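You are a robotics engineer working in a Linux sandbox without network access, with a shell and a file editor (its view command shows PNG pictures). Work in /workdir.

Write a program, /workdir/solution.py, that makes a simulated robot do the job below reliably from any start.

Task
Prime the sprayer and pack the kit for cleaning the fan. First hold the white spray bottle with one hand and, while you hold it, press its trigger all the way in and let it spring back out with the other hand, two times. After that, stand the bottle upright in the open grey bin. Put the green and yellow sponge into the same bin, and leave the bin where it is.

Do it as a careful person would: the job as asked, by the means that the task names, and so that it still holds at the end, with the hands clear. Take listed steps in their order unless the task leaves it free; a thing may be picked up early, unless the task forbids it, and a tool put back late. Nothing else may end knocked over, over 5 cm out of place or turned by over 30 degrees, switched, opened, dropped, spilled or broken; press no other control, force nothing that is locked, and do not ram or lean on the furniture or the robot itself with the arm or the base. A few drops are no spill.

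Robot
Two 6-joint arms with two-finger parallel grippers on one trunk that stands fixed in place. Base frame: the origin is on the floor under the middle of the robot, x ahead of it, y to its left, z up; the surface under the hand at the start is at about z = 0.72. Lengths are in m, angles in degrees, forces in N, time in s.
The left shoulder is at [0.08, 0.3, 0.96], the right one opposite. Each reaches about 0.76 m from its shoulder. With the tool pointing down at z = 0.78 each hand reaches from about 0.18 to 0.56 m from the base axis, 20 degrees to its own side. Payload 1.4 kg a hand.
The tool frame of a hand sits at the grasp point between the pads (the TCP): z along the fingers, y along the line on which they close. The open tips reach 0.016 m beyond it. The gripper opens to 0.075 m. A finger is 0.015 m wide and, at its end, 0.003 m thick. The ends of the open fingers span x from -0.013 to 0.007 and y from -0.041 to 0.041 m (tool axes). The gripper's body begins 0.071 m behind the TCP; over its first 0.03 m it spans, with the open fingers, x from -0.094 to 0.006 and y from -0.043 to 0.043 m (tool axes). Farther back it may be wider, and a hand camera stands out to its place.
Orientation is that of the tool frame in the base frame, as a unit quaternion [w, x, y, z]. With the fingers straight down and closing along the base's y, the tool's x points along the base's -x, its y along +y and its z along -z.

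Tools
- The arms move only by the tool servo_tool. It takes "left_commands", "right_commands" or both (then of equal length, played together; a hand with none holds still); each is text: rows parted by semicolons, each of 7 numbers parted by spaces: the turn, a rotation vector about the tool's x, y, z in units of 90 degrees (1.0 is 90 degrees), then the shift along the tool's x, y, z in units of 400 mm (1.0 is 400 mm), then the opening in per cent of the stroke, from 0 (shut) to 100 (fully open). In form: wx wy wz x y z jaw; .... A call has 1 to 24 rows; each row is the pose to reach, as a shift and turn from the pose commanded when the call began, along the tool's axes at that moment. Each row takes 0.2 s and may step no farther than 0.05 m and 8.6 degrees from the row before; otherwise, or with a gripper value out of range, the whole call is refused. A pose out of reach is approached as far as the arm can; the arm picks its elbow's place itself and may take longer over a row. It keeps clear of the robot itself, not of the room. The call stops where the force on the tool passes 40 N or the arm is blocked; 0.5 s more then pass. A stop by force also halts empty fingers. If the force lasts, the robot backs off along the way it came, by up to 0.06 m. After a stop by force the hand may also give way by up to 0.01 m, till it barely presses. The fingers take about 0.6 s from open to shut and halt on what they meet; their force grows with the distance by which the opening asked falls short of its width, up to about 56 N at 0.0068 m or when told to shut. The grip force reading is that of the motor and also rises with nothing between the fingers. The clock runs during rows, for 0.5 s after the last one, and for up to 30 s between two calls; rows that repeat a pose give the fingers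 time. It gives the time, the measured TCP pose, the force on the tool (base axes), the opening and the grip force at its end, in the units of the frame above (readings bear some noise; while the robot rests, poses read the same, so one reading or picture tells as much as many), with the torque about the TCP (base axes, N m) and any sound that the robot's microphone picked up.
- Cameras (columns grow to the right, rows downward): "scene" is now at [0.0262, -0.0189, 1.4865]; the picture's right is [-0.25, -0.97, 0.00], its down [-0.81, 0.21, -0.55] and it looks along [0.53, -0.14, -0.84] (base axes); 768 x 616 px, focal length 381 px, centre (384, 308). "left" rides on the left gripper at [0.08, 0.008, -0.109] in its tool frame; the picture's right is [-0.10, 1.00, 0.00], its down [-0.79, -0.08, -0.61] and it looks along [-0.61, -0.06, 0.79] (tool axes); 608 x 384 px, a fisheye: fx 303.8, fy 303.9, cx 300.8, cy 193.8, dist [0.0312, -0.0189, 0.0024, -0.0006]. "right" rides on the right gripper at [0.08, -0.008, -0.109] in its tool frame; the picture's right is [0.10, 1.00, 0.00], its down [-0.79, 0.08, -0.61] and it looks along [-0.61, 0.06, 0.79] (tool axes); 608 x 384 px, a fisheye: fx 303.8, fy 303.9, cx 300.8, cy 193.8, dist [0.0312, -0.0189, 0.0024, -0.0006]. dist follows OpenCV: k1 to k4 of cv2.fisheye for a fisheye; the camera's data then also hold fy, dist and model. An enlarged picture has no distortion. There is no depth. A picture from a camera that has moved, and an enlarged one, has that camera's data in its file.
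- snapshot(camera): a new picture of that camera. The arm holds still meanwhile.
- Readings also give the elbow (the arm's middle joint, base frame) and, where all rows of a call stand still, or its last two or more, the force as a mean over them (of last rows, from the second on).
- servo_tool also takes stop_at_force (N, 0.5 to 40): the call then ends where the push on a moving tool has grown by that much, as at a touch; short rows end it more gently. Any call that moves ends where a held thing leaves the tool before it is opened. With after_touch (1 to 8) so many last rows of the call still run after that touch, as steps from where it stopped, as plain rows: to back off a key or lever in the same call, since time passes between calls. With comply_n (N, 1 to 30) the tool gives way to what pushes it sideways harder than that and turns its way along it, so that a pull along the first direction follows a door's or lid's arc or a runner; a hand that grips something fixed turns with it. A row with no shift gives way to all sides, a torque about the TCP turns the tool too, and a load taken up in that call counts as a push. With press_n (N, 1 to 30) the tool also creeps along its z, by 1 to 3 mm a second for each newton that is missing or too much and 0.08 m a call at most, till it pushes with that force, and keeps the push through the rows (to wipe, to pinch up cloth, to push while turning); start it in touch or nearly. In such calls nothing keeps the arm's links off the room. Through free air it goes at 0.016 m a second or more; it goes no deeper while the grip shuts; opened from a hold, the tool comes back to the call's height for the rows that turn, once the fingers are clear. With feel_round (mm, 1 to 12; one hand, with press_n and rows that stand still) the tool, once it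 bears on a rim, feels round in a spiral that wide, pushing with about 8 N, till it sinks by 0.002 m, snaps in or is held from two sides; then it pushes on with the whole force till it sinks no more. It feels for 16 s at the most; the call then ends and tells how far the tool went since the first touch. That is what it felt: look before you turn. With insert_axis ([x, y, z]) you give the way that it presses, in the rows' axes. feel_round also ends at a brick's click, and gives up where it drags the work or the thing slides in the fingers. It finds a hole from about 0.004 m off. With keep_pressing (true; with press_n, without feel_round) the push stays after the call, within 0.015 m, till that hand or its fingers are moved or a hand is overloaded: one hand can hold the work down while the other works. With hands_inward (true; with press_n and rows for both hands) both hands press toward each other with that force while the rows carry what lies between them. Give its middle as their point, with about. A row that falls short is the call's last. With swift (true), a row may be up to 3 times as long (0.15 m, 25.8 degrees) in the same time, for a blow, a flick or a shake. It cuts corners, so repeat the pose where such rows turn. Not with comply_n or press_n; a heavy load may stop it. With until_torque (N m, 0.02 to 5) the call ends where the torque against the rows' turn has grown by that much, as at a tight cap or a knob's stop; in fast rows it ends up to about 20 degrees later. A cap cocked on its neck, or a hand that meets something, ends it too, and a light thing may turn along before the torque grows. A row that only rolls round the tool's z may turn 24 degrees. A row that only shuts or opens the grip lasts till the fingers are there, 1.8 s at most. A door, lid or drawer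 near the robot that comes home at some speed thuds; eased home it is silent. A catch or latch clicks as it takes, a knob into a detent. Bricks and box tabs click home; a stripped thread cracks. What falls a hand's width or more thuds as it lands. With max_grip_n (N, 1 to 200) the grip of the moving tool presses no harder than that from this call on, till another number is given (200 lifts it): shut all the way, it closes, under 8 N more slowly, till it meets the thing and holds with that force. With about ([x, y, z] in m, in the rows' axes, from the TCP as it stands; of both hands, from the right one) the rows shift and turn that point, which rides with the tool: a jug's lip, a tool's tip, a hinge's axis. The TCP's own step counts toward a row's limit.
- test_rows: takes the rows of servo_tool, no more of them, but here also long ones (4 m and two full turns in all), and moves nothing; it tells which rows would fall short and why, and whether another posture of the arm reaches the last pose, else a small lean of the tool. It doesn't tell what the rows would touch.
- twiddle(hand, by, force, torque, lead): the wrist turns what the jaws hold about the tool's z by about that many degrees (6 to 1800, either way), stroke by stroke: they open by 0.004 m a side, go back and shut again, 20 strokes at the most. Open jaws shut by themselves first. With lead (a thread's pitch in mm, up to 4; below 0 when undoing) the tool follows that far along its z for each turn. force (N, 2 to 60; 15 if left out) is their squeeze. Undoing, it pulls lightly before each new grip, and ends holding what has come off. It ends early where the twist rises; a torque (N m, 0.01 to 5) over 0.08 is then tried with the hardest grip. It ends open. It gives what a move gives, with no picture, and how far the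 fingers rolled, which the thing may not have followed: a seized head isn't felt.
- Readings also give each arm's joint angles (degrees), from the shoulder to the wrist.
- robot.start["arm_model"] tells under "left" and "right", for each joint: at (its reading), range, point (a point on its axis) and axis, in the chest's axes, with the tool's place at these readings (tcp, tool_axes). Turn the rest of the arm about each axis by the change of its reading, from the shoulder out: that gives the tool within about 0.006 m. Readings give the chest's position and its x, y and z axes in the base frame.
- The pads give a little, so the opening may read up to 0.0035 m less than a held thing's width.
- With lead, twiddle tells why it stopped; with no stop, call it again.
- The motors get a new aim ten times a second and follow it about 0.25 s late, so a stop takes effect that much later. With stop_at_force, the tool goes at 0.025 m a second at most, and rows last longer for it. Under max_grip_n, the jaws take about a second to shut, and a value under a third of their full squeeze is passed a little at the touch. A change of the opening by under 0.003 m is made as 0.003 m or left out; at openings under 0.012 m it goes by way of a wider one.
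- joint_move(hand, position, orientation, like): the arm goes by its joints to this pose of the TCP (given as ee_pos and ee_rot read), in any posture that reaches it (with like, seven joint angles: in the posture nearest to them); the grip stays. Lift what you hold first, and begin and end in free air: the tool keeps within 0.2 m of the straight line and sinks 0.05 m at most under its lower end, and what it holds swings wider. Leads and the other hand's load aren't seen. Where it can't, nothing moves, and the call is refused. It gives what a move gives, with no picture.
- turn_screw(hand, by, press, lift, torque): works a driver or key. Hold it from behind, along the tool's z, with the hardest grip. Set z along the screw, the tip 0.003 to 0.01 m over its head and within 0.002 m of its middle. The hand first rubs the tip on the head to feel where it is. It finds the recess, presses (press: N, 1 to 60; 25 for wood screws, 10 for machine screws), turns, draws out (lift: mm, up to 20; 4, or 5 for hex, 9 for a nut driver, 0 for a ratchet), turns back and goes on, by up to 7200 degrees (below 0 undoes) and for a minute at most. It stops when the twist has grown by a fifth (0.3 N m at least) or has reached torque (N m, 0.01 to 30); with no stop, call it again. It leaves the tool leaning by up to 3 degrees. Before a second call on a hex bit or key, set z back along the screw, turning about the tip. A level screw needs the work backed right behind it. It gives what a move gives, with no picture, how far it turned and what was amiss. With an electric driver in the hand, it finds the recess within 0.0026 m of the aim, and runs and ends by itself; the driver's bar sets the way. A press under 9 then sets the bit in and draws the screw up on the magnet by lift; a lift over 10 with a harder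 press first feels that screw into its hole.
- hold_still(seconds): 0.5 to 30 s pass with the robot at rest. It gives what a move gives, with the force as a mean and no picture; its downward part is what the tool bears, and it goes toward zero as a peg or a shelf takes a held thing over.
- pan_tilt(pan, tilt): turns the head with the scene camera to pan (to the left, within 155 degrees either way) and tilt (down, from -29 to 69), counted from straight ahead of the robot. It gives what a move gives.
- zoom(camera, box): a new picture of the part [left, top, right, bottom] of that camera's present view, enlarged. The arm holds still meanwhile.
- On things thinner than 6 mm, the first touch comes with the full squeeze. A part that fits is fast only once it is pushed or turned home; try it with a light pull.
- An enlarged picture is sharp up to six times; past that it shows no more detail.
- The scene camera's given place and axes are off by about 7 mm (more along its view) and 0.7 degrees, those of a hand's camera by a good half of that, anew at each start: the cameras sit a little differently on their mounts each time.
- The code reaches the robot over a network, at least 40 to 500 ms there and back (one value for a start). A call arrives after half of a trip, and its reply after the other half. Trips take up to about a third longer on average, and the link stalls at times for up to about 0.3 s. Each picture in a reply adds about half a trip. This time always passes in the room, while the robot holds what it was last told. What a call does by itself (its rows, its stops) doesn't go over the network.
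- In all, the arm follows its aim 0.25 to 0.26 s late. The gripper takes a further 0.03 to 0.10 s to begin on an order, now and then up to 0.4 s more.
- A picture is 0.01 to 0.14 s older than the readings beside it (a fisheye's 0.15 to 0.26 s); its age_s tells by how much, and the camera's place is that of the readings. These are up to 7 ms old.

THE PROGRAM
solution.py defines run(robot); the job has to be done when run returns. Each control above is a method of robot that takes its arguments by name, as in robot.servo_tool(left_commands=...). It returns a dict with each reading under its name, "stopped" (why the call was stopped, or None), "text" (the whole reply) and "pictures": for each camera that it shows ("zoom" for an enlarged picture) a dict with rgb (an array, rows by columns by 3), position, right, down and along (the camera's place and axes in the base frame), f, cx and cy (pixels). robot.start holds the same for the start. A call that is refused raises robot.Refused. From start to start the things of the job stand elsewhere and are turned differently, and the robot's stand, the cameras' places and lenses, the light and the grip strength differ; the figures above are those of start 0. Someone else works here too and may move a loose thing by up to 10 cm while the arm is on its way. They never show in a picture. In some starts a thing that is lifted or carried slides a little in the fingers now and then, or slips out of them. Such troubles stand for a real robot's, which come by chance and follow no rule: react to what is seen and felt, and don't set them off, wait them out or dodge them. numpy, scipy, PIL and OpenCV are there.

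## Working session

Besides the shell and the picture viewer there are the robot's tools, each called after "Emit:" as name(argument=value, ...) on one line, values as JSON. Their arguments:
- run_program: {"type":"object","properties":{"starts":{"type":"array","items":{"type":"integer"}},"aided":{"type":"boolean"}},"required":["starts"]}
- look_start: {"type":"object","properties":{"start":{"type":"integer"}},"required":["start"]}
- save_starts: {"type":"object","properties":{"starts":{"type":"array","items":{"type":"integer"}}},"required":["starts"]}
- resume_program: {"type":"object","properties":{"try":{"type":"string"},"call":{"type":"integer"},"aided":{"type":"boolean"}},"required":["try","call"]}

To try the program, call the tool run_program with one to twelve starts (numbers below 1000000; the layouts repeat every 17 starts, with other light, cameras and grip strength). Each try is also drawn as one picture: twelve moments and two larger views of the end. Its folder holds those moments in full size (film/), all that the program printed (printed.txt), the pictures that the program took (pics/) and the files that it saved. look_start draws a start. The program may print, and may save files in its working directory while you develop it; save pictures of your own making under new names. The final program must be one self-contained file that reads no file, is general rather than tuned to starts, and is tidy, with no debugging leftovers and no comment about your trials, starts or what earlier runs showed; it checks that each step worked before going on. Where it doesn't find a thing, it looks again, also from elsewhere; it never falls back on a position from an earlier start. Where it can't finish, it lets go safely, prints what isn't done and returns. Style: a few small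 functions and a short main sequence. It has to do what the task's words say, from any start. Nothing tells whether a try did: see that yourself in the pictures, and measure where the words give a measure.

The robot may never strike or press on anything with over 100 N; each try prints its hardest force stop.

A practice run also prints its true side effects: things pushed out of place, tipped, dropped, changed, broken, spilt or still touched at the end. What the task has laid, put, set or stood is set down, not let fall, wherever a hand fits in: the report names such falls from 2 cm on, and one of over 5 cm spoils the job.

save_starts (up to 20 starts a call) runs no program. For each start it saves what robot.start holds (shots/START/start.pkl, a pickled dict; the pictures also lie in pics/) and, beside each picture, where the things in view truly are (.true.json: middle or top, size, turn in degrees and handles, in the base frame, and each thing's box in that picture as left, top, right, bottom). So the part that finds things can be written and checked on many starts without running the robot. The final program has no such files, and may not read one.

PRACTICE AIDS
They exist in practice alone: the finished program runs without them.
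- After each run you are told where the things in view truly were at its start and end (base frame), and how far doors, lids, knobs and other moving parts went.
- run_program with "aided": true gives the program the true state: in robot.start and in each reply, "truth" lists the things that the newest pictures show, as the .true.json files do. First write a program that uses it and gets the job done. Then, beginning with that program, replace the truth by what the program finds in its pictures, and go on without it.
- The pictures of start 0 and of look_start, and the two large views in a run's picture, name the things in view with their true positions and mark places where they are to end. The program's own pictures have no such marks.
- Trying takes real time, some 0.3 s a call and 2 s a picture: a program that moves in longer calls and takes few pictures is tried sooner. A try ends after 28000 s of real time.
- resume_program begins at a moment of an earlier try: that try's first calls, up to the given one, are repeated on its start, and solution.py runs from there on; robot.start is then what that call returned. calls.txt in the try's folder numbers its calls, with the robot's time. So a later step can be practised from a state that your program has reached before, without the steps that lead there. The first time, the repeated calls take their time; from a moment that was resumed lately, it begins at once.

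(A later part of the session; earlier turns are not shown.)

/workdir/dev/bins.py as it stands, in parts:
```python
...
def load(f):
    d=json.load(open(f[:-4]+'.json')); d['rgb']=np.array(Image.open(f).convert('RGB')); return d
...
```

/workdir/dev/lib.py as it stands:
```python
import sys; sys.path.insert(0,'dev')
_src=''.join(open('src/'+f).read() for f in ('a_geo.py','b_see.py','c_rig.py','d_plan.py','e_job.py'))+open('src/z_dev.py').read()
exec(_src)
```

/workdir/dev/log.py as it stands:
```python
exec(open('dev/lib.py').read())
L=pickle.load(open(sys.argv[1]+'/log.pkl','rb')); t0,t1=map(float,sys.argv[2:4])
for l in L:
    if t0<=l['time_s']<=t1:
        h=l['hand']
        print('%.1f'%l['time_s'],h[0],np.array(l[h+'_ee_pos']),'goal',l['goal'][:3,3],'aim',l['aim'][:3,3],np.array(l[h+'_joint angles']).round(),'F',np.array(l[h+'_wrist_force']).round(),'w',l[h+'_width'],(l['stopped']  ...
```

```bash
cd /workdir && python dev/log.py runs/025_start15 84 160 | grep ' r ' | cut -c1-170; python - <<'E'
import pickle,glob,collections
K=collections.Counter()
for d in glob.glob('/workdir/runs/02[1-5]*/log.pkl'):
    for l in pickle.load(open(d,'rb')):
        for k in l:
            K[k]+=1
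            if K[k]==1 and not k.startswith(('left_','right_')) and k not in('text','aim','goal','truth'): print(d[14:25],l['time_s'],k,':',str(l[k])[:200])
print({k:v for k,v in K.items() if v<1500})
E
```

```text
84.8 r [0.34  0.089 1.014] goal [0.342 0.091 1.009] aim [0.342 0.091 1.009] [ 64.  32.   0.  62.  63. 130.  57.] F [-3. -5. -2.] w 0.0749  []
86.3 r [0.353 0.088 1.005] goal [0.355 0.088 0.997] aim [0.355 0.088 0.997] [ 62.  32.   0.  62.  61. 130.  56.] F [-1.  0.  1.] w 0.0749  []
87.3 r [0.355 0.087 0.996] goal [0.355 0.088 0.997] aim [0.356 0.088 0.99 ] [ 62.  33.   0.  64.  60. 130.  56.] F [-2. -2. -0.] w 0.0749  []
88.9 r [0.383 0.086 0.97 ] goal [0.383 0.087 0.969] aim [0.384 0.086 0.962] [ 59.  35.   0.  67.  52. 128.  52.] F [-1.  0.  2.] w 0.0749  []
90.8 r [0.383 0.09  0.969] goal [0.383 0.087 0.969] aim [0.384 0.086 0.962] [ 59.  35.   0.  67.  51. 128.  52.] F [-0. -0.  2.] w 0.0239  []
97.5 r [0.487 0.083 1.021] goal [0.492 0.08  0.994] aim [0.499 0.093 1.07 ] [ 37.  47.   0.  36.  56.  65. -27.] F [-11.  -7. -12.] w 0.0239  []
98.8 r [0.489 0.082 0.99 ] goal [0.492 0.08  0.994] aim [0.502 0.093 1.055] [ 36.  49.   0.  40.  54.  63. -29.] F [ 7.  4. -5.] w 0.0236  []
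140.6 r [ 0.405 -0.172  1.142] goal [ 0.503 -0.253  0.994] aim [ 0.427 -0.158  1.171] [ 25.  -8.   0.  86.  52. 105.  19.] F [ 4.  3. -2.] w 0.0239  []
144.7 r [ 0.504 -0.249  1.014] goal [ 0.503 -0.253  0.994] aim [ 0.527 -0.251  1.048] [  6.   4.   0. 104.  22.  90.   8.] F [-2. -0. -5.] w 0.0239  []
148.1 r [ 0.509 -0.244  0.981] goal [ 0.503 -0.253  0.965] aim [ 0.503 -0.253  0.965] [  6.   7.   0. 109.  15.  90.   8.] F [-4. -2.  2.] w 0.0239  []
149.7 r [ 0.519 -0.241  0.997] goal [ 0.503 -0.253  0.981] aim [ 0.503 -0.253  0.981] [  6.   7.   0. 106.  15.  90.   8.] F [ 1.  0. -1.] w 0.0749  []
154.3 r [ 0.254 -0.484  1.063] goal [ 0.24 -0.48  1.1 ] aim [ 0.24 -0.48  1.1 ] [-52. -44.   0. 132.  31.  78.   5.] F [2. 2. 1.] w 0.0749  []
022_start8/ 5.3 stopped : None
022_start8/ 5.3 time_s : 5.3
022_start8/ 5.3 left joints allow a turn about the tool's z of : [120.0, -120.0]
022_start8/ 5.3 chest position : [0.0001, -0.0002, 0.9601]
022_start8/ 5.3 chest axes : [[1.0, 0.0, 0.0], [0.0, 1.0, 0.0], [0.0, 0.0, 1.0]]
022_start8/ 5.3 head pan, tilt : [4.3, 56.4]
022_start8/ 5.3 hand : left
022_start8/ 5.3 load : 0.0
022_start8/ 5.3 trim : [0. 0. 0. 0. 0. 0.]
022_start8/ 10.8 right joints allow a turn about the tool's z of : [120.0, -120.0]
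022_start8/ 98.5 heard : click
025_start15 33.6 stopped in row 11 (left hand) : the held thing left the tool; the commanded pose is now the measured one
025_start15 128.9 left hand out of reach, approached as far as the arm can : row 6 (row 6: joint 4 at its end (1 is at the shoulder); short by 0.009 m and 1.0 degrees)
022_start6/ 111.6 stops so far : 1
022_start6/ 111.6 stopped in row 24 (left hand) : the arm was blocked (hand on the other arm); the commanded pose is now the measured one
022_start6/ 145.0 right hand out of reach, approached as far as the arm can : row 4 (row 4: the arm can't take that pose from this posture; short by 0.019 m and 4.0 degrees)
022_start1/ 70.9 stopped in row 11 (right hand) : the held thing left the tool; the commanded pose is now the measured one
022_start1/ 99.5 stopped in row 10 (right hand) : the held thing left the tool; the commanded pose is now the measured one
021_start3/ 70.8 stopped in row 9 (right hand) : the held thing left the tool; the commanded pose is now the measured one
021_start0/ 69.7 stopped in row 10 (left hand) : the held thing left the tool; the commanded pose is now the measured one
{"left joints allow a turn about the tool's z of": 795, "right joints allow a turn about the tool's z of": 941, 'left_mean force': 423, 'right_mean force': 423, 'heard': 44, 'stopped in row 11 (left hand)': 2, 'left hand out of reach, approached as far as the arm can': 1, 'stops so far': 33, 'stopped in row 24 (left hand)': 1, 'right hand out of reach, approached as far as the arm can': 1, 'stopped in row 11 (right hand)': 2, 'stopped in row 10 (right hand)': 1, 'stopped in row 9 (right hand)': 2, 'stopped in row 10 (left hand)': 1}
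```

```bash
cd /workdir; wc -l src/*; cat src/a_geo.py src/c_rig.py
```

```text
  205 src/a_geo.py
  229 src/b_see.py
  175 src/c_rig.py
  169 src/d_plan.py
  221 src/e_job.py
   56 src/z_dev.py
 1055 total
"""Prime the spray bottle with two hands, stand it in the grey bin and add the sponge."""
from collections import namedtuple
from contextlib import suppress
from itertools import product

import cv2
import numpy as np
from scipy.spatial.transform import Rotation

SIDE = {'left': 1, 'right': -1}
TABLE = 0.72


class Trouble(Exception):
    """A step did not work."""


# ------------------------------------------------------------------ geometry

def frame(position, R=np.eye(3)):
    T = np.eye(4)
    T[:3, :3], T[:3, 3] = R, position
    return T


def rot(axis, degrees):
    c, s = np.cos(np.radians(degrees)), np.sin(np.radians(degrees))
    i, j = {'x': (1, 2), 'y': (2, 0), 'z': (0, 1)}[axis]
    R = np.eye(3)
    R[i, i], R[j, j], R[j, i], R[i, j] = c, c, s, -s
    return R


def turn(vector):
    return Rotation.from_rotvec(vector, degrees=True).as_matrix()


def tool_rot(heading, pitch):
    """The tool points along heading and pitch degrees down; it closes sideways, its camera below."""
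    return rot('z', heading) @ rot('y', 90 + pitch)


def point(T, p):
    return np.asarray(p) @ T[:3, :3].T + T[:3, 3]


def shifted(T, shift):
    return frame(T[:3, 3] + shift, T[:3, :3])


def raised(T, height):
    return shifted(T, [0, 0, height])


def backed(T, distance):
    return T @ frame([0, 0, -distance])


def spun(T, degrees):
    return T @ frame([0, 0, 0], rot('z', degrees))


def wrap(degrees):
    return (degrees + 180) % 360 - 180


def yaw(T):
    return np.degrees(np.arctan2(T[1, 0], T[0, 0]))


def upright(T, about):
    return frame(point(T, about), rot('z', yaw(T))) @ frame(-about)


def ramp(value, zero, one):
    return np.clip((value - zero) / (one - zero), 0, 1)


def gap(A, B):
    """Shift and turn from pose A to pose B, in A's axes."""
    D = np.linalg.inv(A) @ B
    return D[:3, 3], Rotation.from_matrix(D[:3, :3]).as_rotvec(degrees=True)


def steps(A, B, length, angle):
    shift, twist = gap(A, B)
    return max(np.linalg.norm(shift) / length, np.linalg.norm(twist) / angle)


def between(A, B, part):
    shift, twist = gap(A, B)
    return A @ frame(shift * part, turn(twist * part))


def line(A, B, length=0.03, angle=6.0):
    n = int(steps(A, B, length, angle)) + 1
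    return [between(A, B, k / n) for k in range(1, n + 1)]


def smooth(corners, pace):
    """Poses along a chain of corners, starting and ending slowly."""
    marks = np.cumsum([0] + [steps(A, B, pace, 250 * pace) + 1e-6 for A, B in zip(corners, corners[1:])])
    time = np.linspace(0, 1, int(marks[-1]) + 4)[1:]
    parts = np.interp(marks[-1] * (time - 0.1 * np.sin(2 * np.pi * time)), marks, range(len(marks)))
    legs = np.minimum(parts.astype(int), len(corners) - 2)
    return [between(corners[k], corners[k + 1], part - k) for k, part in zip(legs, parts)]


# ------------------------------------------------------------------ the arms

UPPER, FORE, FORE_UP, WRIST, HAND, OFFSET = 0.264, 0.245, 0.06, 0.074, 0.1663, 0.044
LOWEST = np.array([-120, -88, 22, -88, -88, -118])
HIGHEST = np.array([120, 118, 170, 88, 88, 118])
STIFFNESS = np.array([80, 70, 80, 10.5, 10.5, 10.5])  # N m per radian
STRAIN_LIMIT = 0.085


def first_joint(hand):
    return np.array([0.06, 0.3 * SIDE[hand], 0.96])


def joints(hand, q):
    """A point on each joint's axis, the axes, and the tool's pose."""
    A = rot('z', q[0])
    shoulder = first_joint(hand) + A @ [0.02, 0, 0]
    elbow = shoulder + A @ rot('y', q[1]) @ [0, 0, UPPER]
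    wrist = elbow + A @ rot('y', q[1] + q[2] - 90) @ [FORE, 0, FORE_UP]
    B = A @ rot('y', q[1] + q[2] + q[3] - 90)
    knuckle = wrist + B @ [WRIST, 0, 0]
    R = B @ rot('z', q[4]) @ rot('y', 90) @ rot('z', q[5])
    points = np.array([first_joint(hand), shoulder, elbow, wrist, knuckle, knuckle])
    axes = np.array([A[:, 2], A[:, 1], A[:, 1], A[:, 1], B[:, 2], R[:, 2]])
    return points, axes, frame(knuckle + R @ [OFFSET, 0, HAND], R)


def fk(hand, q):
    return joints(hand, q)[2]


def ik(hand, T):
    """Joint angles for a tool pose; beyond the reach the arm comes out stretched."""
    x, y, z = point(T, [-OFFSET, 0, -HAND]) - first_joint(hand)
    swing = np.degrees(np.arctan2(y, x))
    M = rot('z', -swing) @ T[:3, :3]
    bend = np.degrees(np.arcsin(np.clip(M[1, 2], -1, 1)))
    pitch = np.arctan2(-M[2, 2], M[0, 2])
    N = (rot('y', np.degrees(pitch)) @ rot('z', bend) @ rot('y', 90)).T @ M
    out, up = np.hypot(x, y) - 0.02 - WRIST * np.cos(pitch), z + WRIST * np.sin(pitch)
    fore = np.hypot(FORE, FORE_UP)
    fold = np.arccos(np.clip((out ** 2 + up ** 2 - UPPER ** 2 - fore ** 2) / (2 * UPPER * fore), -1, 1))
    lean = np.degrees(np.arctan2(out, up) - np.arctan2(fore * np.sin(fold), UPPER + fore * np.cos(fold)))
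    elbow = np.degrees(fold + np.arctan2(FORE_UP, FORE))
    roll = np.degrees(np.arctan2(N[1, 0], N[0, 0]))
    return np.array([swing, lean, elbow, wrap(np.degrees(pitch) + 90 - lean - elbow), bend, roll])


def slack(q):
    """Degrees left to each joint's nearer limit."""
    return np.minimum(q - LOWEST, HIGHEST - q)


def sag(hand, q, load):
    """By how much the soft joints must be commanded ahead to bear a weight at the tool."""
    points, axes, T = joints(hand, q)
    return np.degrees(load * np.cross(axes, T[:3, 3] - points)[:, 2] / STIFFNESS)


def strain(hand, T, load=0.0):
    """Cost of a pose: its sag in metres, more near a joint's limit, infinite beyond it."""
    q = ik(hand, T)
    led = q + sag(hand, q, load)
    least = min(slack(q).min(), slack(led).min())
    if least < 3:
        return np.inf
    return np.linalg.norm((fk(hand, led) - T)[:3, 3]) + 0.02 * ramp(least, 20, 3)


def in_reach(hand, T, load, most):
    """The pose, drawn toward the robot by up to so many centimetres if the arm would have to overstretch."""
    poses = [shifted(T, [-0.01 * k, 0, 0]) for k in range(most + 1)]
    return next((pose for pose in poses if strain(hand, pose, load) < STRAIN_LIMIT), poses[-1])


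def home(hand):
    return frame([0.24, 0.48 * SIDE[hand], 1.10], tool_rot(45 * SIDE[hand], 30))


def way_home(hand, T):
    """Up, with the hand levelled as far as the joints demand; then the arm folds and swings to its own side."""
    path = [T]
    out, across, up = rot('z', ik(hand, T)[0]).T
    while T[2, 3] < 1.095:
        needed = np.clip(slack(ik(hand, T)).min(), -5, 8) - 0.01
        options = [frame(T[:3, 3] + 0.02 * up - inward * out, turn(-level * across) @ T[:3, :3])
                   for inward in (0, 0.01, -0.01, 0.025) for level in (0, 2, 4, 6, 9, 12, -4)]
        T = next((option for option in options if slack(ik(hand, option)).min() > needed), None)
        if T is None:
            break
        path += line(path[-1], T)
    first, last = ik(hand, path[-1]), ik(hand, home(hand))
    for part in np.linspace(0, 1, 200):
        pose = fk(hand, first + (last - first) * np.r_[part ** 2, [1 - (1 - part) ** 2] * 5])
        if steps(path[-1], pose, 0.032, 6.5) > 1:
            path.append(pose)
    return path + [home(hand)]


# ------------------------------------------------------------------ moving and looking

class Rig:
    """The robot, with what each hand is asked for (goal) and what its motors are told (aim)."""

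    def __init__(self, robot):
        self.robot, self.state = robot, robot.start
        self.goal = {hand: self.pose(hand) for hand in SIDE}
        self.aim = dict(self.goal)
        self.trim = {hand: np.zeros(6) for hand in SIDE}
        self.load = {hand: 0.0 for hand in SIDE}
        self.jaw = {hand: 100 for hand in SIDE}
        self.mount = {hand: (0.8, np.zeros(3)) for hand in SIDE}
        self.held = {}
        self.places, self.bench, self.presses = {}, None, 0

    def pose(self, hand):
        w, x, y, z = self.state[hand + '_ee_rot']
        return frame(self.state[hand + '_ee_pos'], Rotation.from_quat([x, y, z, w]).as_matrix())

    def width(self, hand):
        return self.state[hand + '_width']

    def command(self, hand, T, load):
        q = ik(hand, T)
        return fk(hand, q + sag(hand, q, load) + self.trim[hand])

    def start_afresh(self, hand):
        """After a stop the motors of both arms are told to stay where they are."""
        self.aim = {side: self.pose(side) for side in SIDE}
        self.goal[hand], self.trim[hand], self.load[hand] = self.pose(hand), np.zeros(6), 0.0

    def move(self, hand, path, loads=None, **options):
        """Follow a path of poses while bearing the loads."""
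        loads = [self.load[hand]] * len(path) if loads is None else loads
        least = min(-8, slack(ik(hand, self.goal[hand])).min() - 1)
        if any(slack(ik(hand, T)).min() < least for T in path):
            raise Trouble(f'the {hand} arm cannot go that way')
        rows = [self.aim[hand]]
        for T, load in zip(path, loads):
            rows += line(rows[-1], self.command(hand, T, load), 0.046, 8)
        self.goal[hand], self.load[hand] = path[-1], loads[-1]
        for k in range(1, len(rows), 24):
            gaps = [gap(self.aim[hand], T) for T in rows[k:k + 24]]
            text = '; '.join(' '.join(f'{v:.5f}' for v in (*(w / 90), *(d / 0.4), self.jaw[hand])) for d, w in gaps)
            try:
                self.state = self.robot.servo_tool(**{hand + '_commands': text}, **options)
            except self.robot.Refused as why:
                raise Trouble(why)
            self.aim[hand] = rows[k:k + 24][-1]
            record(self, hand)  #DEV
            why = self.state['stopped'] or next((key for key in self.state if 'out of reach' in key), None)
            if why:
                note('STOP', hand, why)  #DEV
                self.start_afresh(hand)
                raise Trouble(why)

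    def glide(self, hand, *corners, pace=0.018):
        self.move(hand, smooth([self.goal[hand], *corners], pace))

    def settle(self, hand, within=0.003):
        """Work off what friction and sag have left between the goal and the reading."""
        for _ in range(3):
            if steps(self.goal[hand], self.pose(hand), within, 2) < 1:
                break
            lag = ik(hand, self.goal[hand]) - ik(hand, self.pose(hand))
            self.trim[hand] = np.clip(self.trim[hand] + 0.9 * lag, -2, 2)
            self.move(hand, [self.goal[hand]] * 2)

    def grip(self, hand, jaw, force=200):
        self.jaw[hand] = jaw
        self.move(hand, [self.goal[hand]] * (4 if force == 200 else 7), max_grip_n=force)

    def come(self, hand, T):
        """From home to a pose, arriving from above."""
        self.move(hand, way_home(hand, T)[::-1])

    def leave(self, hand, back=0.0):
        """Draw back along the fingers and go home."""
        for _ in range(3):
            start = backed(self.goal[hand], back)
            self.trim[hand] = np.zeros(6)
            try:
                return self.move(hand, line(self.goal[hand], start, 0.018) + way_home(hand, start)[1:])
            except Trouble:
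                back = 0.02
        raise Trouble(f'the {hand} hand is caught')

    def look_ahead(self, pan, tilt):
        if np.abs(np.subtract(self.state['head pan, tilt'], (pan, tilt))).max() > 2:
            self.state = self.robot.pan_tilt(pan=pan, tilt=tilt)

    def picture(self, camera):
        reply = self.robot.snapshot(camera=camera)
        truth(self, reply)  #DEV
        return reply['pictures'][camera]

    def hand_picture(self, hand):
        """The camera's place is corrected by where the open fingertips have shown most clearly."""
        T, picture = self.pose(hand), self.picture(hand)
        if self.jaw[hand] == 100:
            seen, overlap = fit(picture, FINGERS, T, ON_HAND)
            SHOWN.pop()  #DEV
            if overlap > self.mount[hand][0]:
                self.mount[hand] = overlap, gap(T, seen)[0]
                note('mount', hand, (gap(T, seen)[0] * 1000).round(1), '%.2f' % overlap)  #DEV
        return dict(picture, position=picture['position'] - T[:3, :3] @ self.mount[hand][1])

    def close_up(self, picture, thing, T):
        centre = point(T, thing.centre)
        u, v = project(picture, centre)
        half = max(52, 1.3 * thing.radius * picture['f'] / np.dot(centre - picture['position'], picture['along']))
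        rows, columns = picture['rgb'].shape[:2]
        u, v = np.clip(u, half, columns - half), np.clip(v, half, rows - half)
        cut = np.clip([u - half, v - half, u + half, v + half], 0, [columns, rows, columns, rows])
        return self.robot.zoom(camera='scene', box=[int(edge) for edge in cut])['pictures']['zoom']


HEAD_VIEWS = [(5, 56), (-22, 52), (30, 52), (5, 42)]


def locate(rig, picture, thing):
    """Note the thing's place if it shows in the picture of the head's camera."""
    outlines = {'bottle': whole_bottle_shape(), 'sponge': SPONGE.shape}
    screens = [(outlines[name], T) for name, T in rig.places.items() if thing is BIN]
    for guess in search(picture, thing):
        T, overlap = fit(rig.close_up(picture, thing, guess), thing, guess, ON_TABLE, screens)
        note('locate', thing.name, T[:2, 3], '%.0f' % yaw(T), '%.2f' % overlap, versus(thing, T))  #DEV
        half_hidden = rig.bench is not None and distance(BIN, rig.bench, point(T, thing.centre)) == 0
        if overlap > (0.5 if half_hidden or thing is BOTTLE else 0.65):
            rig.places[thing.name] = T
            return


def survey(rig, *needed):
    """Find the things afresh, turning the head till the bin and the needed ones have shown."""
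    rig.places = {}
    for view in HEAD_VIEWS:
        rig.look_ahead(*view)
        picture = rig.picture('scene')
        for thing in (BOTTLE, SPONGE, BIN):
            if thing.name not in rig.places:
                locate(rig, picture, thing)
        missing = [thing.name for thing in (BIN, *needed) if thing.name not in rig.places]
        if not missing:
            rig.bench = rig.places['bin'] if rig.bench is None else rig.bench
            return
    raise Trouble(f'the {missing[0]} is not to be seen standing on the table')


def sight(rig, hand, thing, T):
    """The thing's pose near T, as the hand's camera sees it; a thing that no hand holds stands upright."""
    picture = rig.hand_picture(hand)
    seen, overlap = fit(picture, thing, match(picture, thing, [T], level=False)[1], FROM_HAND)
    moved = point(seen, thing.centre) - point(T, thing.centre)
    note('sight', hand, thing.name, (moved * 1000).round(), gap(T, seen)[1].round(1), '%.2f' % overlap, versus(thing, seen))  #DEV
    LOOKS.append((hand, thing.name, picture, T, seen, dict(TRUTH), rig.pose(hand), -rig.mount[hand][1]))  #DEV
    if overlap < 0.5 or np.linalg.norm(moved) > 0.045:
        raise Trouble(f'the {thing.name} is not where it was')
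    return seen if rig.held else upright(seen, thing.centre)


def trigger_seen_off(rig, T, pull):
    """Whether the left camera clearly shows the trigger at another angle than this one."""
    picture, overlaps = rig.hand_picture('left'), {}
    for angle in (0, FULL_PULL / 2, FULL_PULL):
        model = BOTTLE._replace(shape=sprayer_shape(angle))
        S, overlaps[angle] = fit(picture, model, match(picture, model, [T], level=False)[1], FROM_HAND)
        if angle != pull: SHOWN.pop()  #DEV
        else: at = (1000 * point(np.linalg.inv(S), rig.pose('left')[:3, 3])).round()  #DEV
    note('trigger', pull, np.array(list(overlaps.values())).round(2), at)  #DEV
    LOOKS.append(('left', 'trigger', picture, T, pull, dict(TRUTH), rig.pose('left'), -rig.mount['left'][1]))  #DEV
    return max(overlaps.values()) > max(0.5, overlaps[pull] + 0.03)
```

```bash
cd /workdir; cat src/e_job.py src/z_dev.py
```

```text
# ------------------------------------------------------------------ handling

def close_in(rig, hand, thing, T, grip):
    """Bring the open hand to a grip on the thing, looking twice on the way; gives the thing's pose as last seen."""
    view = viewpoint(rig, hand, thing, T, grip)
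    rig.come(hand, backed(T @ view, STANDOFF))
    T = sight(rig, hand, thing, T)
    rig.glide(hand, backed(T @ view, 0.06))
    T = sight(rig, hand, thing, T)
    rig.glide(hand, backed(T @ grip, 0.04))
    rig.settle(hand)
    rig.glide(hand, T @ grip)
    if thing is BOTTLE:
        rig.settle(hand)
    show(rig, hand, 'close')  #DEV
    return T


def holds(rig, hand, thing):
    low, high = (0.018, 0.030) if thing is BOTTLE else (0.025, 0.066)
    return low < rig.width(hand) < high


def check_hold(rig, hand, thing):
    if not holds(rig, hand, thing):
        raise Trouble(f'the {hand} hand has no good hold of the {thing.name}')


def take(rig, hand, thing, grip, twist=0):
    """Grip the thing; gives the shift from where the head's camera saw it to where the hand found it."""
    T = rig.places[thing.name]
    seen = close_in(rig, hand, thing, T, spun(np.eye(4), twist) @ grip)
    rig.grip(hand, 0, 200 if thing is BOTTLE else 5)
    show(rig, hand, 'shut'); tell(rig, hand, thing)  #DEV
    check_hold(rig, hand, thing)
    rig.held[hand] = thing, rig.goal[hand]
    return (seen - T)[:3, 3]


def carry(rig, hand, *corners):
    """Take up the held thing's weight, if the hand does not bear it yet, and carry it through the corners."""
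    thing, rig.trim[hand] = rig.held[hand][0], np.zeros(6)
    loads = list(np.arange(rig.load[hand] + 1.5, thing.weight, 1.5))
    path = [raised(rig.goal[hand], load / 1000) for load in loads]
    path += smooth([path[-1] if path else rig.goal[hand], *corners], 0.018)
    rig.move(hand, path, loads + [thing.weight] * (len(path) - len(loads)))
    show(rig, hand, 'carried'); tell(rig, hand, thing)  #DEV
    check_hold(rig, hand, thing)


def carry_to(rig, hand, spot, grip, shift):
    """Carry the held thing low over the table till it hangs just above a spot."""
    thing, start = rig.held[hand]
    end = shifted(spot, shift) @ grip
    carry(rig, hand, *way_over(rig, hand, thing, start, end, spot))
    rig.held[hand], rig.places[thing.name] = (thing, end), spot


def set_down(rig, hand, T):
    """Lower the held thing till the tool is at T, let the ground take its weight, and open."""
    thing = rig.held[hand][0]
    path = smooth([rig.goal[hand], T], 0.008)
    loads = [rig.load[hand]] * len(path) + list(np.linspace(rig.load[hand], 0, 7))
    rig.move(hand, path + [raised(T, -0.004)] * 7, loads)
    show(rig, hand, 'down'); tell(rig, hand, thing)  #DEV
    del rig.held[hand]
    rig.goal[hand] = raised(T, (rig.pose(hand) - T)[2, 3])
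    rig.grip(hand, 100)
    show(rig, hand, 'open'); tell(rig, hand, thing)  #DEV


def put_back(rig, hand):
    """Return a thing that is still held to the last free spot, clear of the bin's walls."""
    thing, rest = rig.held[hand]
    rig.load[hand] = min(rig.load[hand], thing.weight)
    here = rig.goal[hand]
    if np.linalg.norm((here - rest)[:2, 3]) > 0.03:
        height = 0.16 if distance(BIN, rig.places['bin'], [*here[:2, 3], TABLE]) < 0.06 else CARRY_HEIGHT
        carry(rig, hand, raised(here, (rest - here)[2, 3] + height), raised(rest, height), raised(rest, HOLD_HEIGHT))
    set_down(rig, hand, rest)


def let_go(rig):
    """Set down what is still held, and bring the open hands home."""
    for hand in SIDE:
        if hand in rig.held and holds(rig, hand, rig.held[hand][0]):
            with suppress(Trouble):
                put_back(rig, hand)
        rig.held.pop(hand, None)
        if steps(rig.goal[hand], home(hand), 0.01, 3) > 1 or rig.jaw[hand] < 100:
            rig.move(hand, [rig.goal[hand]] * 4, np.linspace(rig.load[hand], 0, 4))
            rig.grip(hand, 100)
            rig.leave(hand, 0.06)


# ------------------------------------------------------------------ the job

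PRESSES, ROUNDS = 2, 14


def relay(rig, thing, hand, grip, twist, spot):
    """Move the thing to where the right hand can take it."""
    note('relay', thing.name, hand, 'pitch %.0f' % np.degrees(np.arcsin(-grip[2, 2])), 'twist', twist, spot[:2, 3], '%.0f' % yaw(spot))  #DEV
    carry_to(rig, hand, spot, grip, take(rig, hand, thing, grip, twist))
    set_down(rig, hand, rig.held[hand][1])
    rig.leave(hand, STANDOFF)


def press_trigger(rig, T):
    """Pinch the trigger against the collar till it stops, then let it spring out."""
    width = 1
    for _ in range(4):
        try:
            rig.grip('left', 0, 28)
        except Trouble:
            continue
        finally:  #DEV
            show(rig, 'left', 'pinch'); show(rig, 'right', 'holder'); tell(rig, 'left', BOTTLE)  #DEV
        if abs(rig.width('left') - width) < 0.001:
            break
        width = rig.width('left')
    pressed = 0.034 < width < 0.06 and not trigger_seen_off(rig, T, FULL_PULL)
    rig.grip('left', 100)
    show(rig, 'left', 'unpinch'); tell(rig, 'left', BOTTLE)  #DEV
    check_hold(rig, 'right', BOTTLE)
    if not pressed:
        raise Trouble('the trigger did not go all the way in')
    rig.presses += 1
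    if trigger_seen_off(rig, T, 0):
        raise Trouble('the trigger did not spring back')


def prime(rig, grip, shift):
    carry_to(rig, 'right', priming_spot(rig, grip), grip, shift)
    T = rig.pose('right') @ np.linalg.inv(grip)
    note('prime at', T[:3, 3], '%.0f' % yaw(T), ik('left', T @ pinch_grip(T)).round())  #DEV
    T = close_in(rig, 'left', BOTTLE, T, pinch_grip(T))
    while rig.presses < PRESSES:
        press_trigger(rig, T)
    rig.leave('left', STANDOFF)


def stow_bottle(rig, grip, shift):
    beside, over, above = way_in(shifted(rig.places['bin'], shift), grip)
    rest = rig.held['right'][1]
    if in_bin(rig, BOTTLE) is None:
        low = [raised(T, (rest - T)[2, 3] + 0.065) for T in (rest, between(rest, beside, 0.7))]
        carry(rig, 'right', *(in_reach('right', T, BOTTLE.weight, 4) for T in low), beside, over, above)
    else:
        carry(rig, 'right', raised(rest, HOLD_HEIGHT), above)
    set_down(rig, 'right', raised(above, -HOLD_HEIGHT))
    rig.leave('right', STANDOFF)


def stow_sponge(rig, grip, shift):
    end = lengthwise(shifted(sponge_berth(rig), shift), grip) @ grip
    over = shifted(end, [-0.045, 0, 0.16])
    here = rig.goal['right']
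    carry(rig, 'right', raised(here, (over - here)[2, 3]), over, raised(end, 0.07))
    rig.settle('right')
    set_down(rig, 'right', raised(end, 0.006))
    rig.glide('right', raised(rig.goal['right'], 0.05))
    rig.leave('right', STANDOFF)


def advance(rig, thing):
    """Bring the thing into the right hand's easy reach, or from there into the bin."""
    cost, grip = final_grip(rig, thing, rig.places[thing.name])
    note('final grip', thing.name, '%.3f' % cost, 'pitch %.0f' % np.degrees(np.arcsin(-grip[2, 2])))  #DEV
    awkward = cost > (0.07 if thing is BOTTLE else 0.015) and in_bin(rig, thing) is None
    plan = awkward and plan_relay(rig, thing, 0.75 * cost)
    if plan:
        return relay(rig, thing, *plan)
    if cost == np.inf:
        raise Trouble(f'no hand can take the {thing.name} where it is')
    shift = take(rig, 'right', thing, grip)
    if rig.presses < PRESSES:
        prime(rig, grip, shift)
    (stow_bottle if thing is BOTTLE else stow_sponge)(rig, grip, shift)


def next_thing(rig):
    """What is still to be packed, by a fresh look; the bottle has to leave room for the sponge."""
    survey(rig, BOTTLE)
    place = in_bin(rig, BOTTLE)
    if place is None or rig.presses < PRESSES:
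        return BOTTLE
    if 'sponge' not in rig.places:
        survey(rig, BOTTLE, SPONGE)
    if in_bin(rig, SPONGE) is None:
        return SPONGE if place[0] > 0.025 else BOTTLE


def report(rig, why):
    undone = ['the sprayer is not primed'] * (rig.presses < PRESSES)
    undone += [f'the {thing.name} is not seen in the bin' for thing in (BOTTLE, SPONGE)
               if not {'bin', thing.name} <= set(rig.places) or in_bin(rig, thing) is None]
    print(f'Not done: {", ".join(undone)} (last trouble: {why}).')


def run(robot):
    rig, why = Rig(robot), None
    with suppress(Trouble):
        for hand in SIDE:
            rig.leave(hand)
            rig.hand_picture(hand)
    for _ in range(ROUNDS):
        try:
            let_go(rig)
            thing = next_thing(rig)
            if thing is None:
                return print('Done: the sprayer is primed and stands in the bin with the sponge.')
            advance(rig, thing)
        except Trouble as trouble:
            why = trouble
            note('TROUBLE', why)  #DEV
    with suppress(Trouble):
        let_go(rig)
    report(rig, why)

import pickle, time
np.set_printoptions(precision=3, suppress=True, linewidth=170)
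SHOWN, LOG, TRUTH, NOTES, LOOKS = [], [], {}, [], []
NAMES = {'bottle': 'spray bottle', 'bin': 'parts bin', 'sponge': 'sponge'}
def note(*a):
    NOTES.append(' '.join(str(x) for x in ('%5.1f' % (LOG[-1]['time_s'] if LOG else 0),) + a))
def record(rig, hand):
    LOG.append(dict({k: v for k, v in rig.state.items() if k not in ('pictures',)}, hand=hand, aim=rig.aim[hand], goal=rig.goal[hand], load=rig.load[hand], trim=rig.trim[hand]))
def truth(rig, reply):
    TRUTH.clear(); TRUTH.update({t['name']: t for t in reply.get('truth', [])})
def true_pose(thing, truth=TRUTH):
    t = truth.get(NAMES.get(thing.name))
    if not t: return None
    if thing is BOTTLE:
        R = rot('z', t['yaw'] + 180)
        return frame(np.array(t['centre']) - R @ [0.0055, 0, 0.135], R)
    if thing is BIN: return frame(np.r_[t['centre'][:2], .72], rot('z', t['yaw'] + 90))
    c = np.array(t['corners'])[:, :2]
    e = max([c[1] - c[0], c[2] - c[1]], key=np.linalg.norm)
    return frame(np.array(t['centre']) - [0, 0, 0.016], rot('z', np.degrees(np.arctan2(e[1], e[0]))))
def versus(thing, T):
    t = true_pose(thing)
    if t is None: return ''
    e = wrap(yaw(T) - yaw(t))
    if thing is SPONGE: e = (e + 90) % 180 - 90
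    return 'vs truth %s %.0f' % (((point(T, thing.centre) - point(t, thing.centre)) * 1000).round(), e)
def show(rig, hand, tag):
    g, p = rig.goal[hand], rig.pose(hand)
    note(tag, hand, p[:3, 3], 'err', ((p - g)[:3, 3] * 1000).round(0), 'lead %.0f' % (1000 * np.linalg.norm((rig.aim[hand] - p)[:3, 3])), 'w', rig.state[hand + '_width'], rig.state[hand + '_grasp_force'])
def tell(rig, hand, thing):
    if 'truth' not in rig.robot.start: return
    rig.picture(hand)
    if NAMES[thing.name] not in TRUTH: rig.picture('scene')
    t = TRUTH.get(NAMES[thing.name])
    if t: note('      truth', thing.name, t['centre'], t.get('foot_top_z', t.get('top_z')), 'tilt', t.get('tilt'), 'yaw %.0f' % yaw(true_pose(thing)), 'trig', TRUTH.get('spray bottle trigger', {}).get('now'))
def overlay(view, drawn, seen, score):
    im = cv2.resize(np.clip(255 * (view.rgb / 255) ** 0.7, 0, 255).astype(np.uint8), (240, 240), interpolation=cv2.INTER_CUBIC)
    for m, c in ((seen, (255, 255, 0)), (drawn, (255, 0, 0))):
        m = (cv2.resize(m, (240, 240)) > 0.55).astype(np.uint8)
        im[(m - cv2.erode(m, np.ones((3, 3)))) > 0] = c
    cv2.putText(im, '%.2f' % score, (2, 14), 0, 0.5, (255, 255, 255), 1)
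    return im
def sheet(items, name, cols=6):
    ims = [overlay(*s) for s in items]
    ims += [ims[0] * 0] * (-len(ims) % cols)
    cv2.imwrite(name, np.vstack([np.hstack(ims[k:k + cols]) for k in range(0, len(ims), cols)])[..., ::-1])
_run = run
def run(robot):
    try:
        _run(robot)
    finally:
        open('notes.txt', 'w').write('\n'.join(NOTES) + '\n')
        pickle.dump(LOG, open('log.pkl', 'wb'))
        pickle.dump(LOOKS, open('looks.pkl', 'wb'))
        if SHOWN: sheet(SHOWN, 'fits.png')
```

```bash
cd /workdir; cat src/b_see.py
```

```text
# ------------------------------------------------------------------ shapes and colours
# A shape is a list of convex solids (corners in m, share of the thing's colour) or a plane that parts two shapes.

Split = namedtuple('Split', 'axis at low high')
Thing = namedtuple('Thing', 'name shape colour white centre radius yaws size weight')
FULL_PULL = 20


def box(xs, ys, zs):
    return np.array(list(product(xs, ys, zs))) / 1000


def slab(profile, half_width):
    return np.array([(x, y, z) for x, z in profile for y in (-half_width, half_width)]) / 1000


def drum(radius, low, high):
    around = np.linspace(0, 2 * np.pi, 24, endpoint=False)
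    return np.array([(radius * np.cos(a), radius * np.sin(a), z) for a in around for z in (low, high)]) / 1000


def back_to_front(shape, eye):
    if not isinstance(shape, Split):
        return shape
    far, near = (shape.low, shape.high) if eye[shape.axis] > shape.at / 1000 else (shape.high, shape.low)
    return back_to_front(far, eye) + back_to_front(near, eye)


def sprayer_shape(pull=0):
    """The bottle's top, with x toward the nozzle and the trigger pulled by so many degrees."""
    blade = [(34, 243.5), (41, 243.5), (48.5, 217.5), (45, 217.5)], [(45, 217.5), (48.5, 217.5), (45, 196), (42.5, 196)]
    pivot = np.array([0.038, 0, 0.248])
    trigger = [(point(frame(pivot, rot('y', pull)), slab(part, 6.7) - pivot), 1) for part in blade]
    column = Split(2, 204, [(drum(15.5, 190, 204), 0)], [(drum(16.5, 204, 223), 1), (drum(10.5, 223, 236), 1)])
    head = [(slab([(-20, 235.5), (12, 235.5), (45, 246), (45, 270), (-20, 270)], 13.3), 0)]
    tail = [(slab([(-42, 226.5), (-35, 225), (-20, 235.5), (-20, 270), (-29, 263)], 13.3), 0)]
    nozzle = [(box((45, 59.5), (-8.2, 8.2), (251, 264)), 1)]
    return Split(0, -20, tail, Split(2, 240, Split(0, 18, column, trigger), Split(0, 45, head, nozzle)))


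def sponge_shape():
    return [(np.vstack([box((-46, 46), (-28, 28), (0, 32)), box((-43, 43), (-31, 31), (0, 32))]), 1)]


def bin_shape():
    walls, opening = box((-115, 115), (-73, 73), (0, 126)), box((-117, 117), (-74, 74), (126,))
    front, label = box((-116,), (-73, 73), (15, 126)), box((-117,), (-48, 48), (30, 56))
    return [(walls, 0.5), (opening, 1), (front, 1), (label, 0)]


def finger_shape():
    sections = [((-4, 7), 3, 16), ((-35, 7), 12, -20), ((-63, 7), 26, -52)]
    return [(np.vstack([box(xs, (side * 37.5, side * (37.5 + thick)), (z,)) for xs, thick, z in sections[k:k + 2]]), 1)
            for side in (1, -1) for k in (0, 1)]


def whole_bottle_shape():
    body = np.vstack([box((-52, 52), (-31, 31), (0, 150)), box((-20, 20), (-17, 17), (200,))])
    return [(body, 1), (box((-42, 60), (-16, 16), (195, 272)), 1)]


def teal(r, g, b):
    return ramp(1 - 2 * (r + 0.03) / (g + b + 0.06), 0.12, 0.28) * ramp((b + 0.01) / (g + 0.01), 0.78, 0.87)


def green_or_yellow(r, g, b):
    green = ramp((g - r) / (g + 0.05), 0.07, 0.17) * ramp((g - b) / (g + 0.05), 0.03, 0.07)
    yellow = ramp((g - b) / (g + 0.05), 0.2, 0.34) * ramp(g / (r + 0.01), 0.65, 0.75)
    return np.maximum(green, yellow) * ramp(g, 0.04, 0.09)


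def grey(r, g, b):
    bluish = ramp((b - r) / (b + r + 0.05), 0.015, 0.045) * ramp(g, 0.95, 0.85)
    return np.maximum(bluish, ramp(g, 0.5, 0.4) * ramp(b / (r + 0.01), 0.75, 0.85))


def black(r, g, b):
    return ramp(g, 0.7, 0.5) * ramp(r / (g + 0.02), 1.7, 1.3)


BOTTLE = Thing('bottle', sprayer_shape(), teal, 85, np.array([0.015, 0, 0.23]), 0.075, range(0, 360, 15),
               np.array([0.11, 0.058, 0.27]), 8.0)
SPONGE = Thing('sponge', sponge_shape(), green_or_yellow, 60, np.array([0, 0, 0.015]), 0.08, range(0, 180, 15),
               np.array([0.09, 0.06, 0.032]), 0.0)
BIN = Thing('bin', bin_shape(), grey, 55, np.array([0, 0, 0.08]), 0.2, range(-80, 91, 10),
            np.array([0.235, 0.15, 0.128]), None)
PLATE = Thing('base plate', None, None, None, None, None, None, np.array([0.36, 0.82, 0.86]), None)
FINGERS = Thing('fingers', finger_shape(), black, 50, np.array([0.035, 0, 0.016]), 0.06, None, None, None)


# ------------------------------------------------------------------ vision

def project(picture, points):
    x, y, z = (np.dot(points - np.array(picture['position']), picture[axis]) for axis in ('right', 'down', 'along'))
    scale = 1 / np.maximum(z, 1e-3)
    if picture.get('model') == 'fisheye':
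        off = np.hypot(x, y) + 1e-12
        angle = np.arctan2(off, z)
        scale = angle * np.polyval([*picture['dist'][::-1], 1], angle ** 2) / off
    return np.stack([picture['cx'] + picture['f'] * scale * x,
                     picture['cy'] + picture.get('fy', picture['f']) * scale * y], -1)


class View:
    """A square, undistorted cut of a picture, centred on a point."""

    def __init__(self, picture, centre, radius, n):
        self.eye, self.n = np.array(picture['position']), n
        distance = np.linalg.norm(centre - self.eye)
        self.f = distance * n / 2 / radius
        along = (centre - self.eye) / distance
        right = np.cross(picture['down'], along)
        right /= np.linalg.norm(right)
        self.R = np.c_[right, np.cross(along, right), along]
        grid = np.stack(np.meshgrid(range(n), range(n)), -1)
        source = (project(picture, self.eye + self.rays(grid)) - 0.5).astype(np.float32)
        shrink = np.linalg.norm(source[n // 2, n // 2 + 1] - source[n // 2, n // 2])
        rgb = cv2.GaussianBlur(picture['rgb'].astype(np.float32), (0, 0), np.clip(0.4 * shrink, 0.6, 4))
        self.rgb = cv2.remap(rgb, source, None, cv2.INTER_LINEAR)
        self.valid = ((source >= 0) & (source <= np.array(rgb.shape[1::-1]) - 1)).all(-1).astype(np.float32)

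    def rays(self, pixels):
        xy = (np.asarray(pixels) - (self.n - 1) / 2) / self.f
        return np.concatenate([xy, np.ones_like(xy[..., :1])], -1) @ self.R.T

    def at_height(self, pixel, z):
        ray = self.rays(pixel)
        return self.eye + ray * (z - self.eye[2]) / min(ray[2], -0.05)

    def mask(self, thing):
        """Where the thing's colour shows, judged against the brightest part of the cut."""
        pixels = self.rgb[self.valid > 0]
        if len(pixels) == 0:
            return self.valid
        level = pixels.min(1)
        white = np.median(pixels[level >= np.percentile(level, thing.white)], 0) + 1
        return (thing.colour(*np.moveaxis(self.rgb / white, -1, 0)) * self.valid).astype(np.float32)

    def draw(self, shape, T, outline=False):
        fine = np.zeros((3 * self.n, 3 * self.n), np.uint8)
        for corners, share in back_to_front(shape, point(np.linalg.inv(T), self.eye)):
            p = (point(T, corners) - self.eye) @ self.R
            pixels = 3 * (self.f * p[:, :2] / np.maximum(p[:, 2:], 0.01) + self.n / 2) - 0.5
            hull = cv2.convexHull(np.round(16 * pixels).astype(np.int32))
            cv2.fillConvexPoly(fine, hull, 255 if outline else int(255 * share), shift=4)
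        return cv2.resize(fine, (self.n, self.n), interpolation=cv2.INTER_AREA).astype(np.float32) / 255


def blur(image, width):
    return cv2.GaussianBlur(image, (0, 0), width)


def descend(misfit, spread, step):
    """Gauss-Newton on a difference picture, coarse to fine; spread is how far each number may be off."""
    x, free = np.zeros(len(spread)), np.flatnonzero(spread)
    for width in (5, 2.5, 1):
        def residual(v):
            return np.r_[blur(misfit(v), width).ravel(), v[free] / spread[free]]
        now = residual(x)
        for _ in range(5):
            slopes = np.stack([(residual(x + d) - residual(x - d)) / (2 * d.sum()) for d in np.diag(step)[free]], 1)
            move = np.zeros_like(x)
            move[free] = -np.linalg.solve(slopes.T @ slopes, slopes.T @ now)
            then, trial = min(((residual(x + k * move), x + k * move) for k in (0.4, 1, 2)), key=lambda t: t[0] @ t[0])
            gain = 1 - (then @ then) / (now @ now + 1e-9)
            if gain > 0:
                now, x = then, trial
            if gain < 0.01:
                break
    return x


def match(picture, thing, poses, level):
    """The best of some poses with one centre, slid over the picture (on its level, or across the view)."""
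    centre = point(poses[0], thing.centre)
    view = View(picture, centre, 1.7 * thing.radius, 102)
    seen, found = blur(view.mask(thing), 1), []
    for T in poses:
        drawn = blur(view.draw(thing.shape, T), 1)[21:-21, 21:-21]
        miss, _, corner, _ = cv2.minMaxLoc(cv2.matchTemplate(seen, drawn, cv2.TM_SQDIFF))
        pixel = np.add(corner, 29.5)
        across = view.eye + view.rays(pixel) * np.linalg.norm(centre - view.eye)
        place = view.at_height(pixel, centre[2]) if level else across
        found.append((miss / ((drawn ** 2).sum() + 1), shifted(T, place - centre)))
    return min(found, key=lambda f: f[0])


ON_TABLE = np.array([0.03, 0.03, 0, 0, 0, 15])
FROM_HAND = np.array([0.03, 0.03, 0.03, 1.5, 1.5, 3])
ON_HAND = np.array([0.004, 0.004, 0.004, 0, 0, 0])


def fit(picture, thing, T, spread, screens=()):
    """The pose near T at which the shape covers its colour best, and the overlap from 0 to 1.

    What lies behind the screens (shapes with their poses) is left out.
    """
    view = View(picture, point(T, thing.centre), thing.radius, 120)
    seen = view.mask(thing)
    for shape, pose in screens:
        view.valid *= 1 - view.draw(shape, pose, outline=True)
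    seen *= view.valid

    def nudged(x):
        return T @ frame(thing.centre + x[:3], turn(x[3:])) @ frame(-thing.centre)

    step = np.r_[[thing.radius / 80] * 3, 1.5, 1.5, 1.5]
    best = nudged(descend(lambda x: view.draw(thing.shape, nudged(x)) * view.valid - seen, spread, step))
    drawn = view.draw(thing.shape, best)
    near = cv2.dilate(view.draw(thing.shape, best, outline=True), np.ones((9, 9))) * view.valid
    overlap = (np.minimum(drawn, seen) * near).sum() / ((np.maximum(drawn, seen) * near).sum() + 10)
    SHOWN.append((view, drawn, seen, overlap))  #DEV
    return best, overlap


def search(picture, thing):
    """Likely poses of the thing on the table before the robot, best first."""
    z = TABLE + thing.centre[2]
    wide = View(picture, np.array([0.48, 0.03, z]), 0.6, 400)
    _, _, stats, middles = cv2.connectedComponentsWithStats((wide.mask(thing) > 0.5).astype(np.uint8))
    found = []
    for k in 1 + np.argsort(-stats[1:, cv2.CC_STAT_AREA])[:25]:
        p = wide.at_height(middles[k], z)
        if p[0] > 0.12 and np.hypot(*p[:2]) < 0.9 and stats[k, cv2.CC_STAT_AREA] > (30 * thing.radius) ** 2:
            poses = [frame(p, rot('z', a)) @ frame(-thing.centre) for a in thing.yaws]
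            found.append(match(picture, thing, poses, level=True))
    return [T for miss, T in sorted(found, key=lambda f: f[0])[:3] if miss < 0.7]
```

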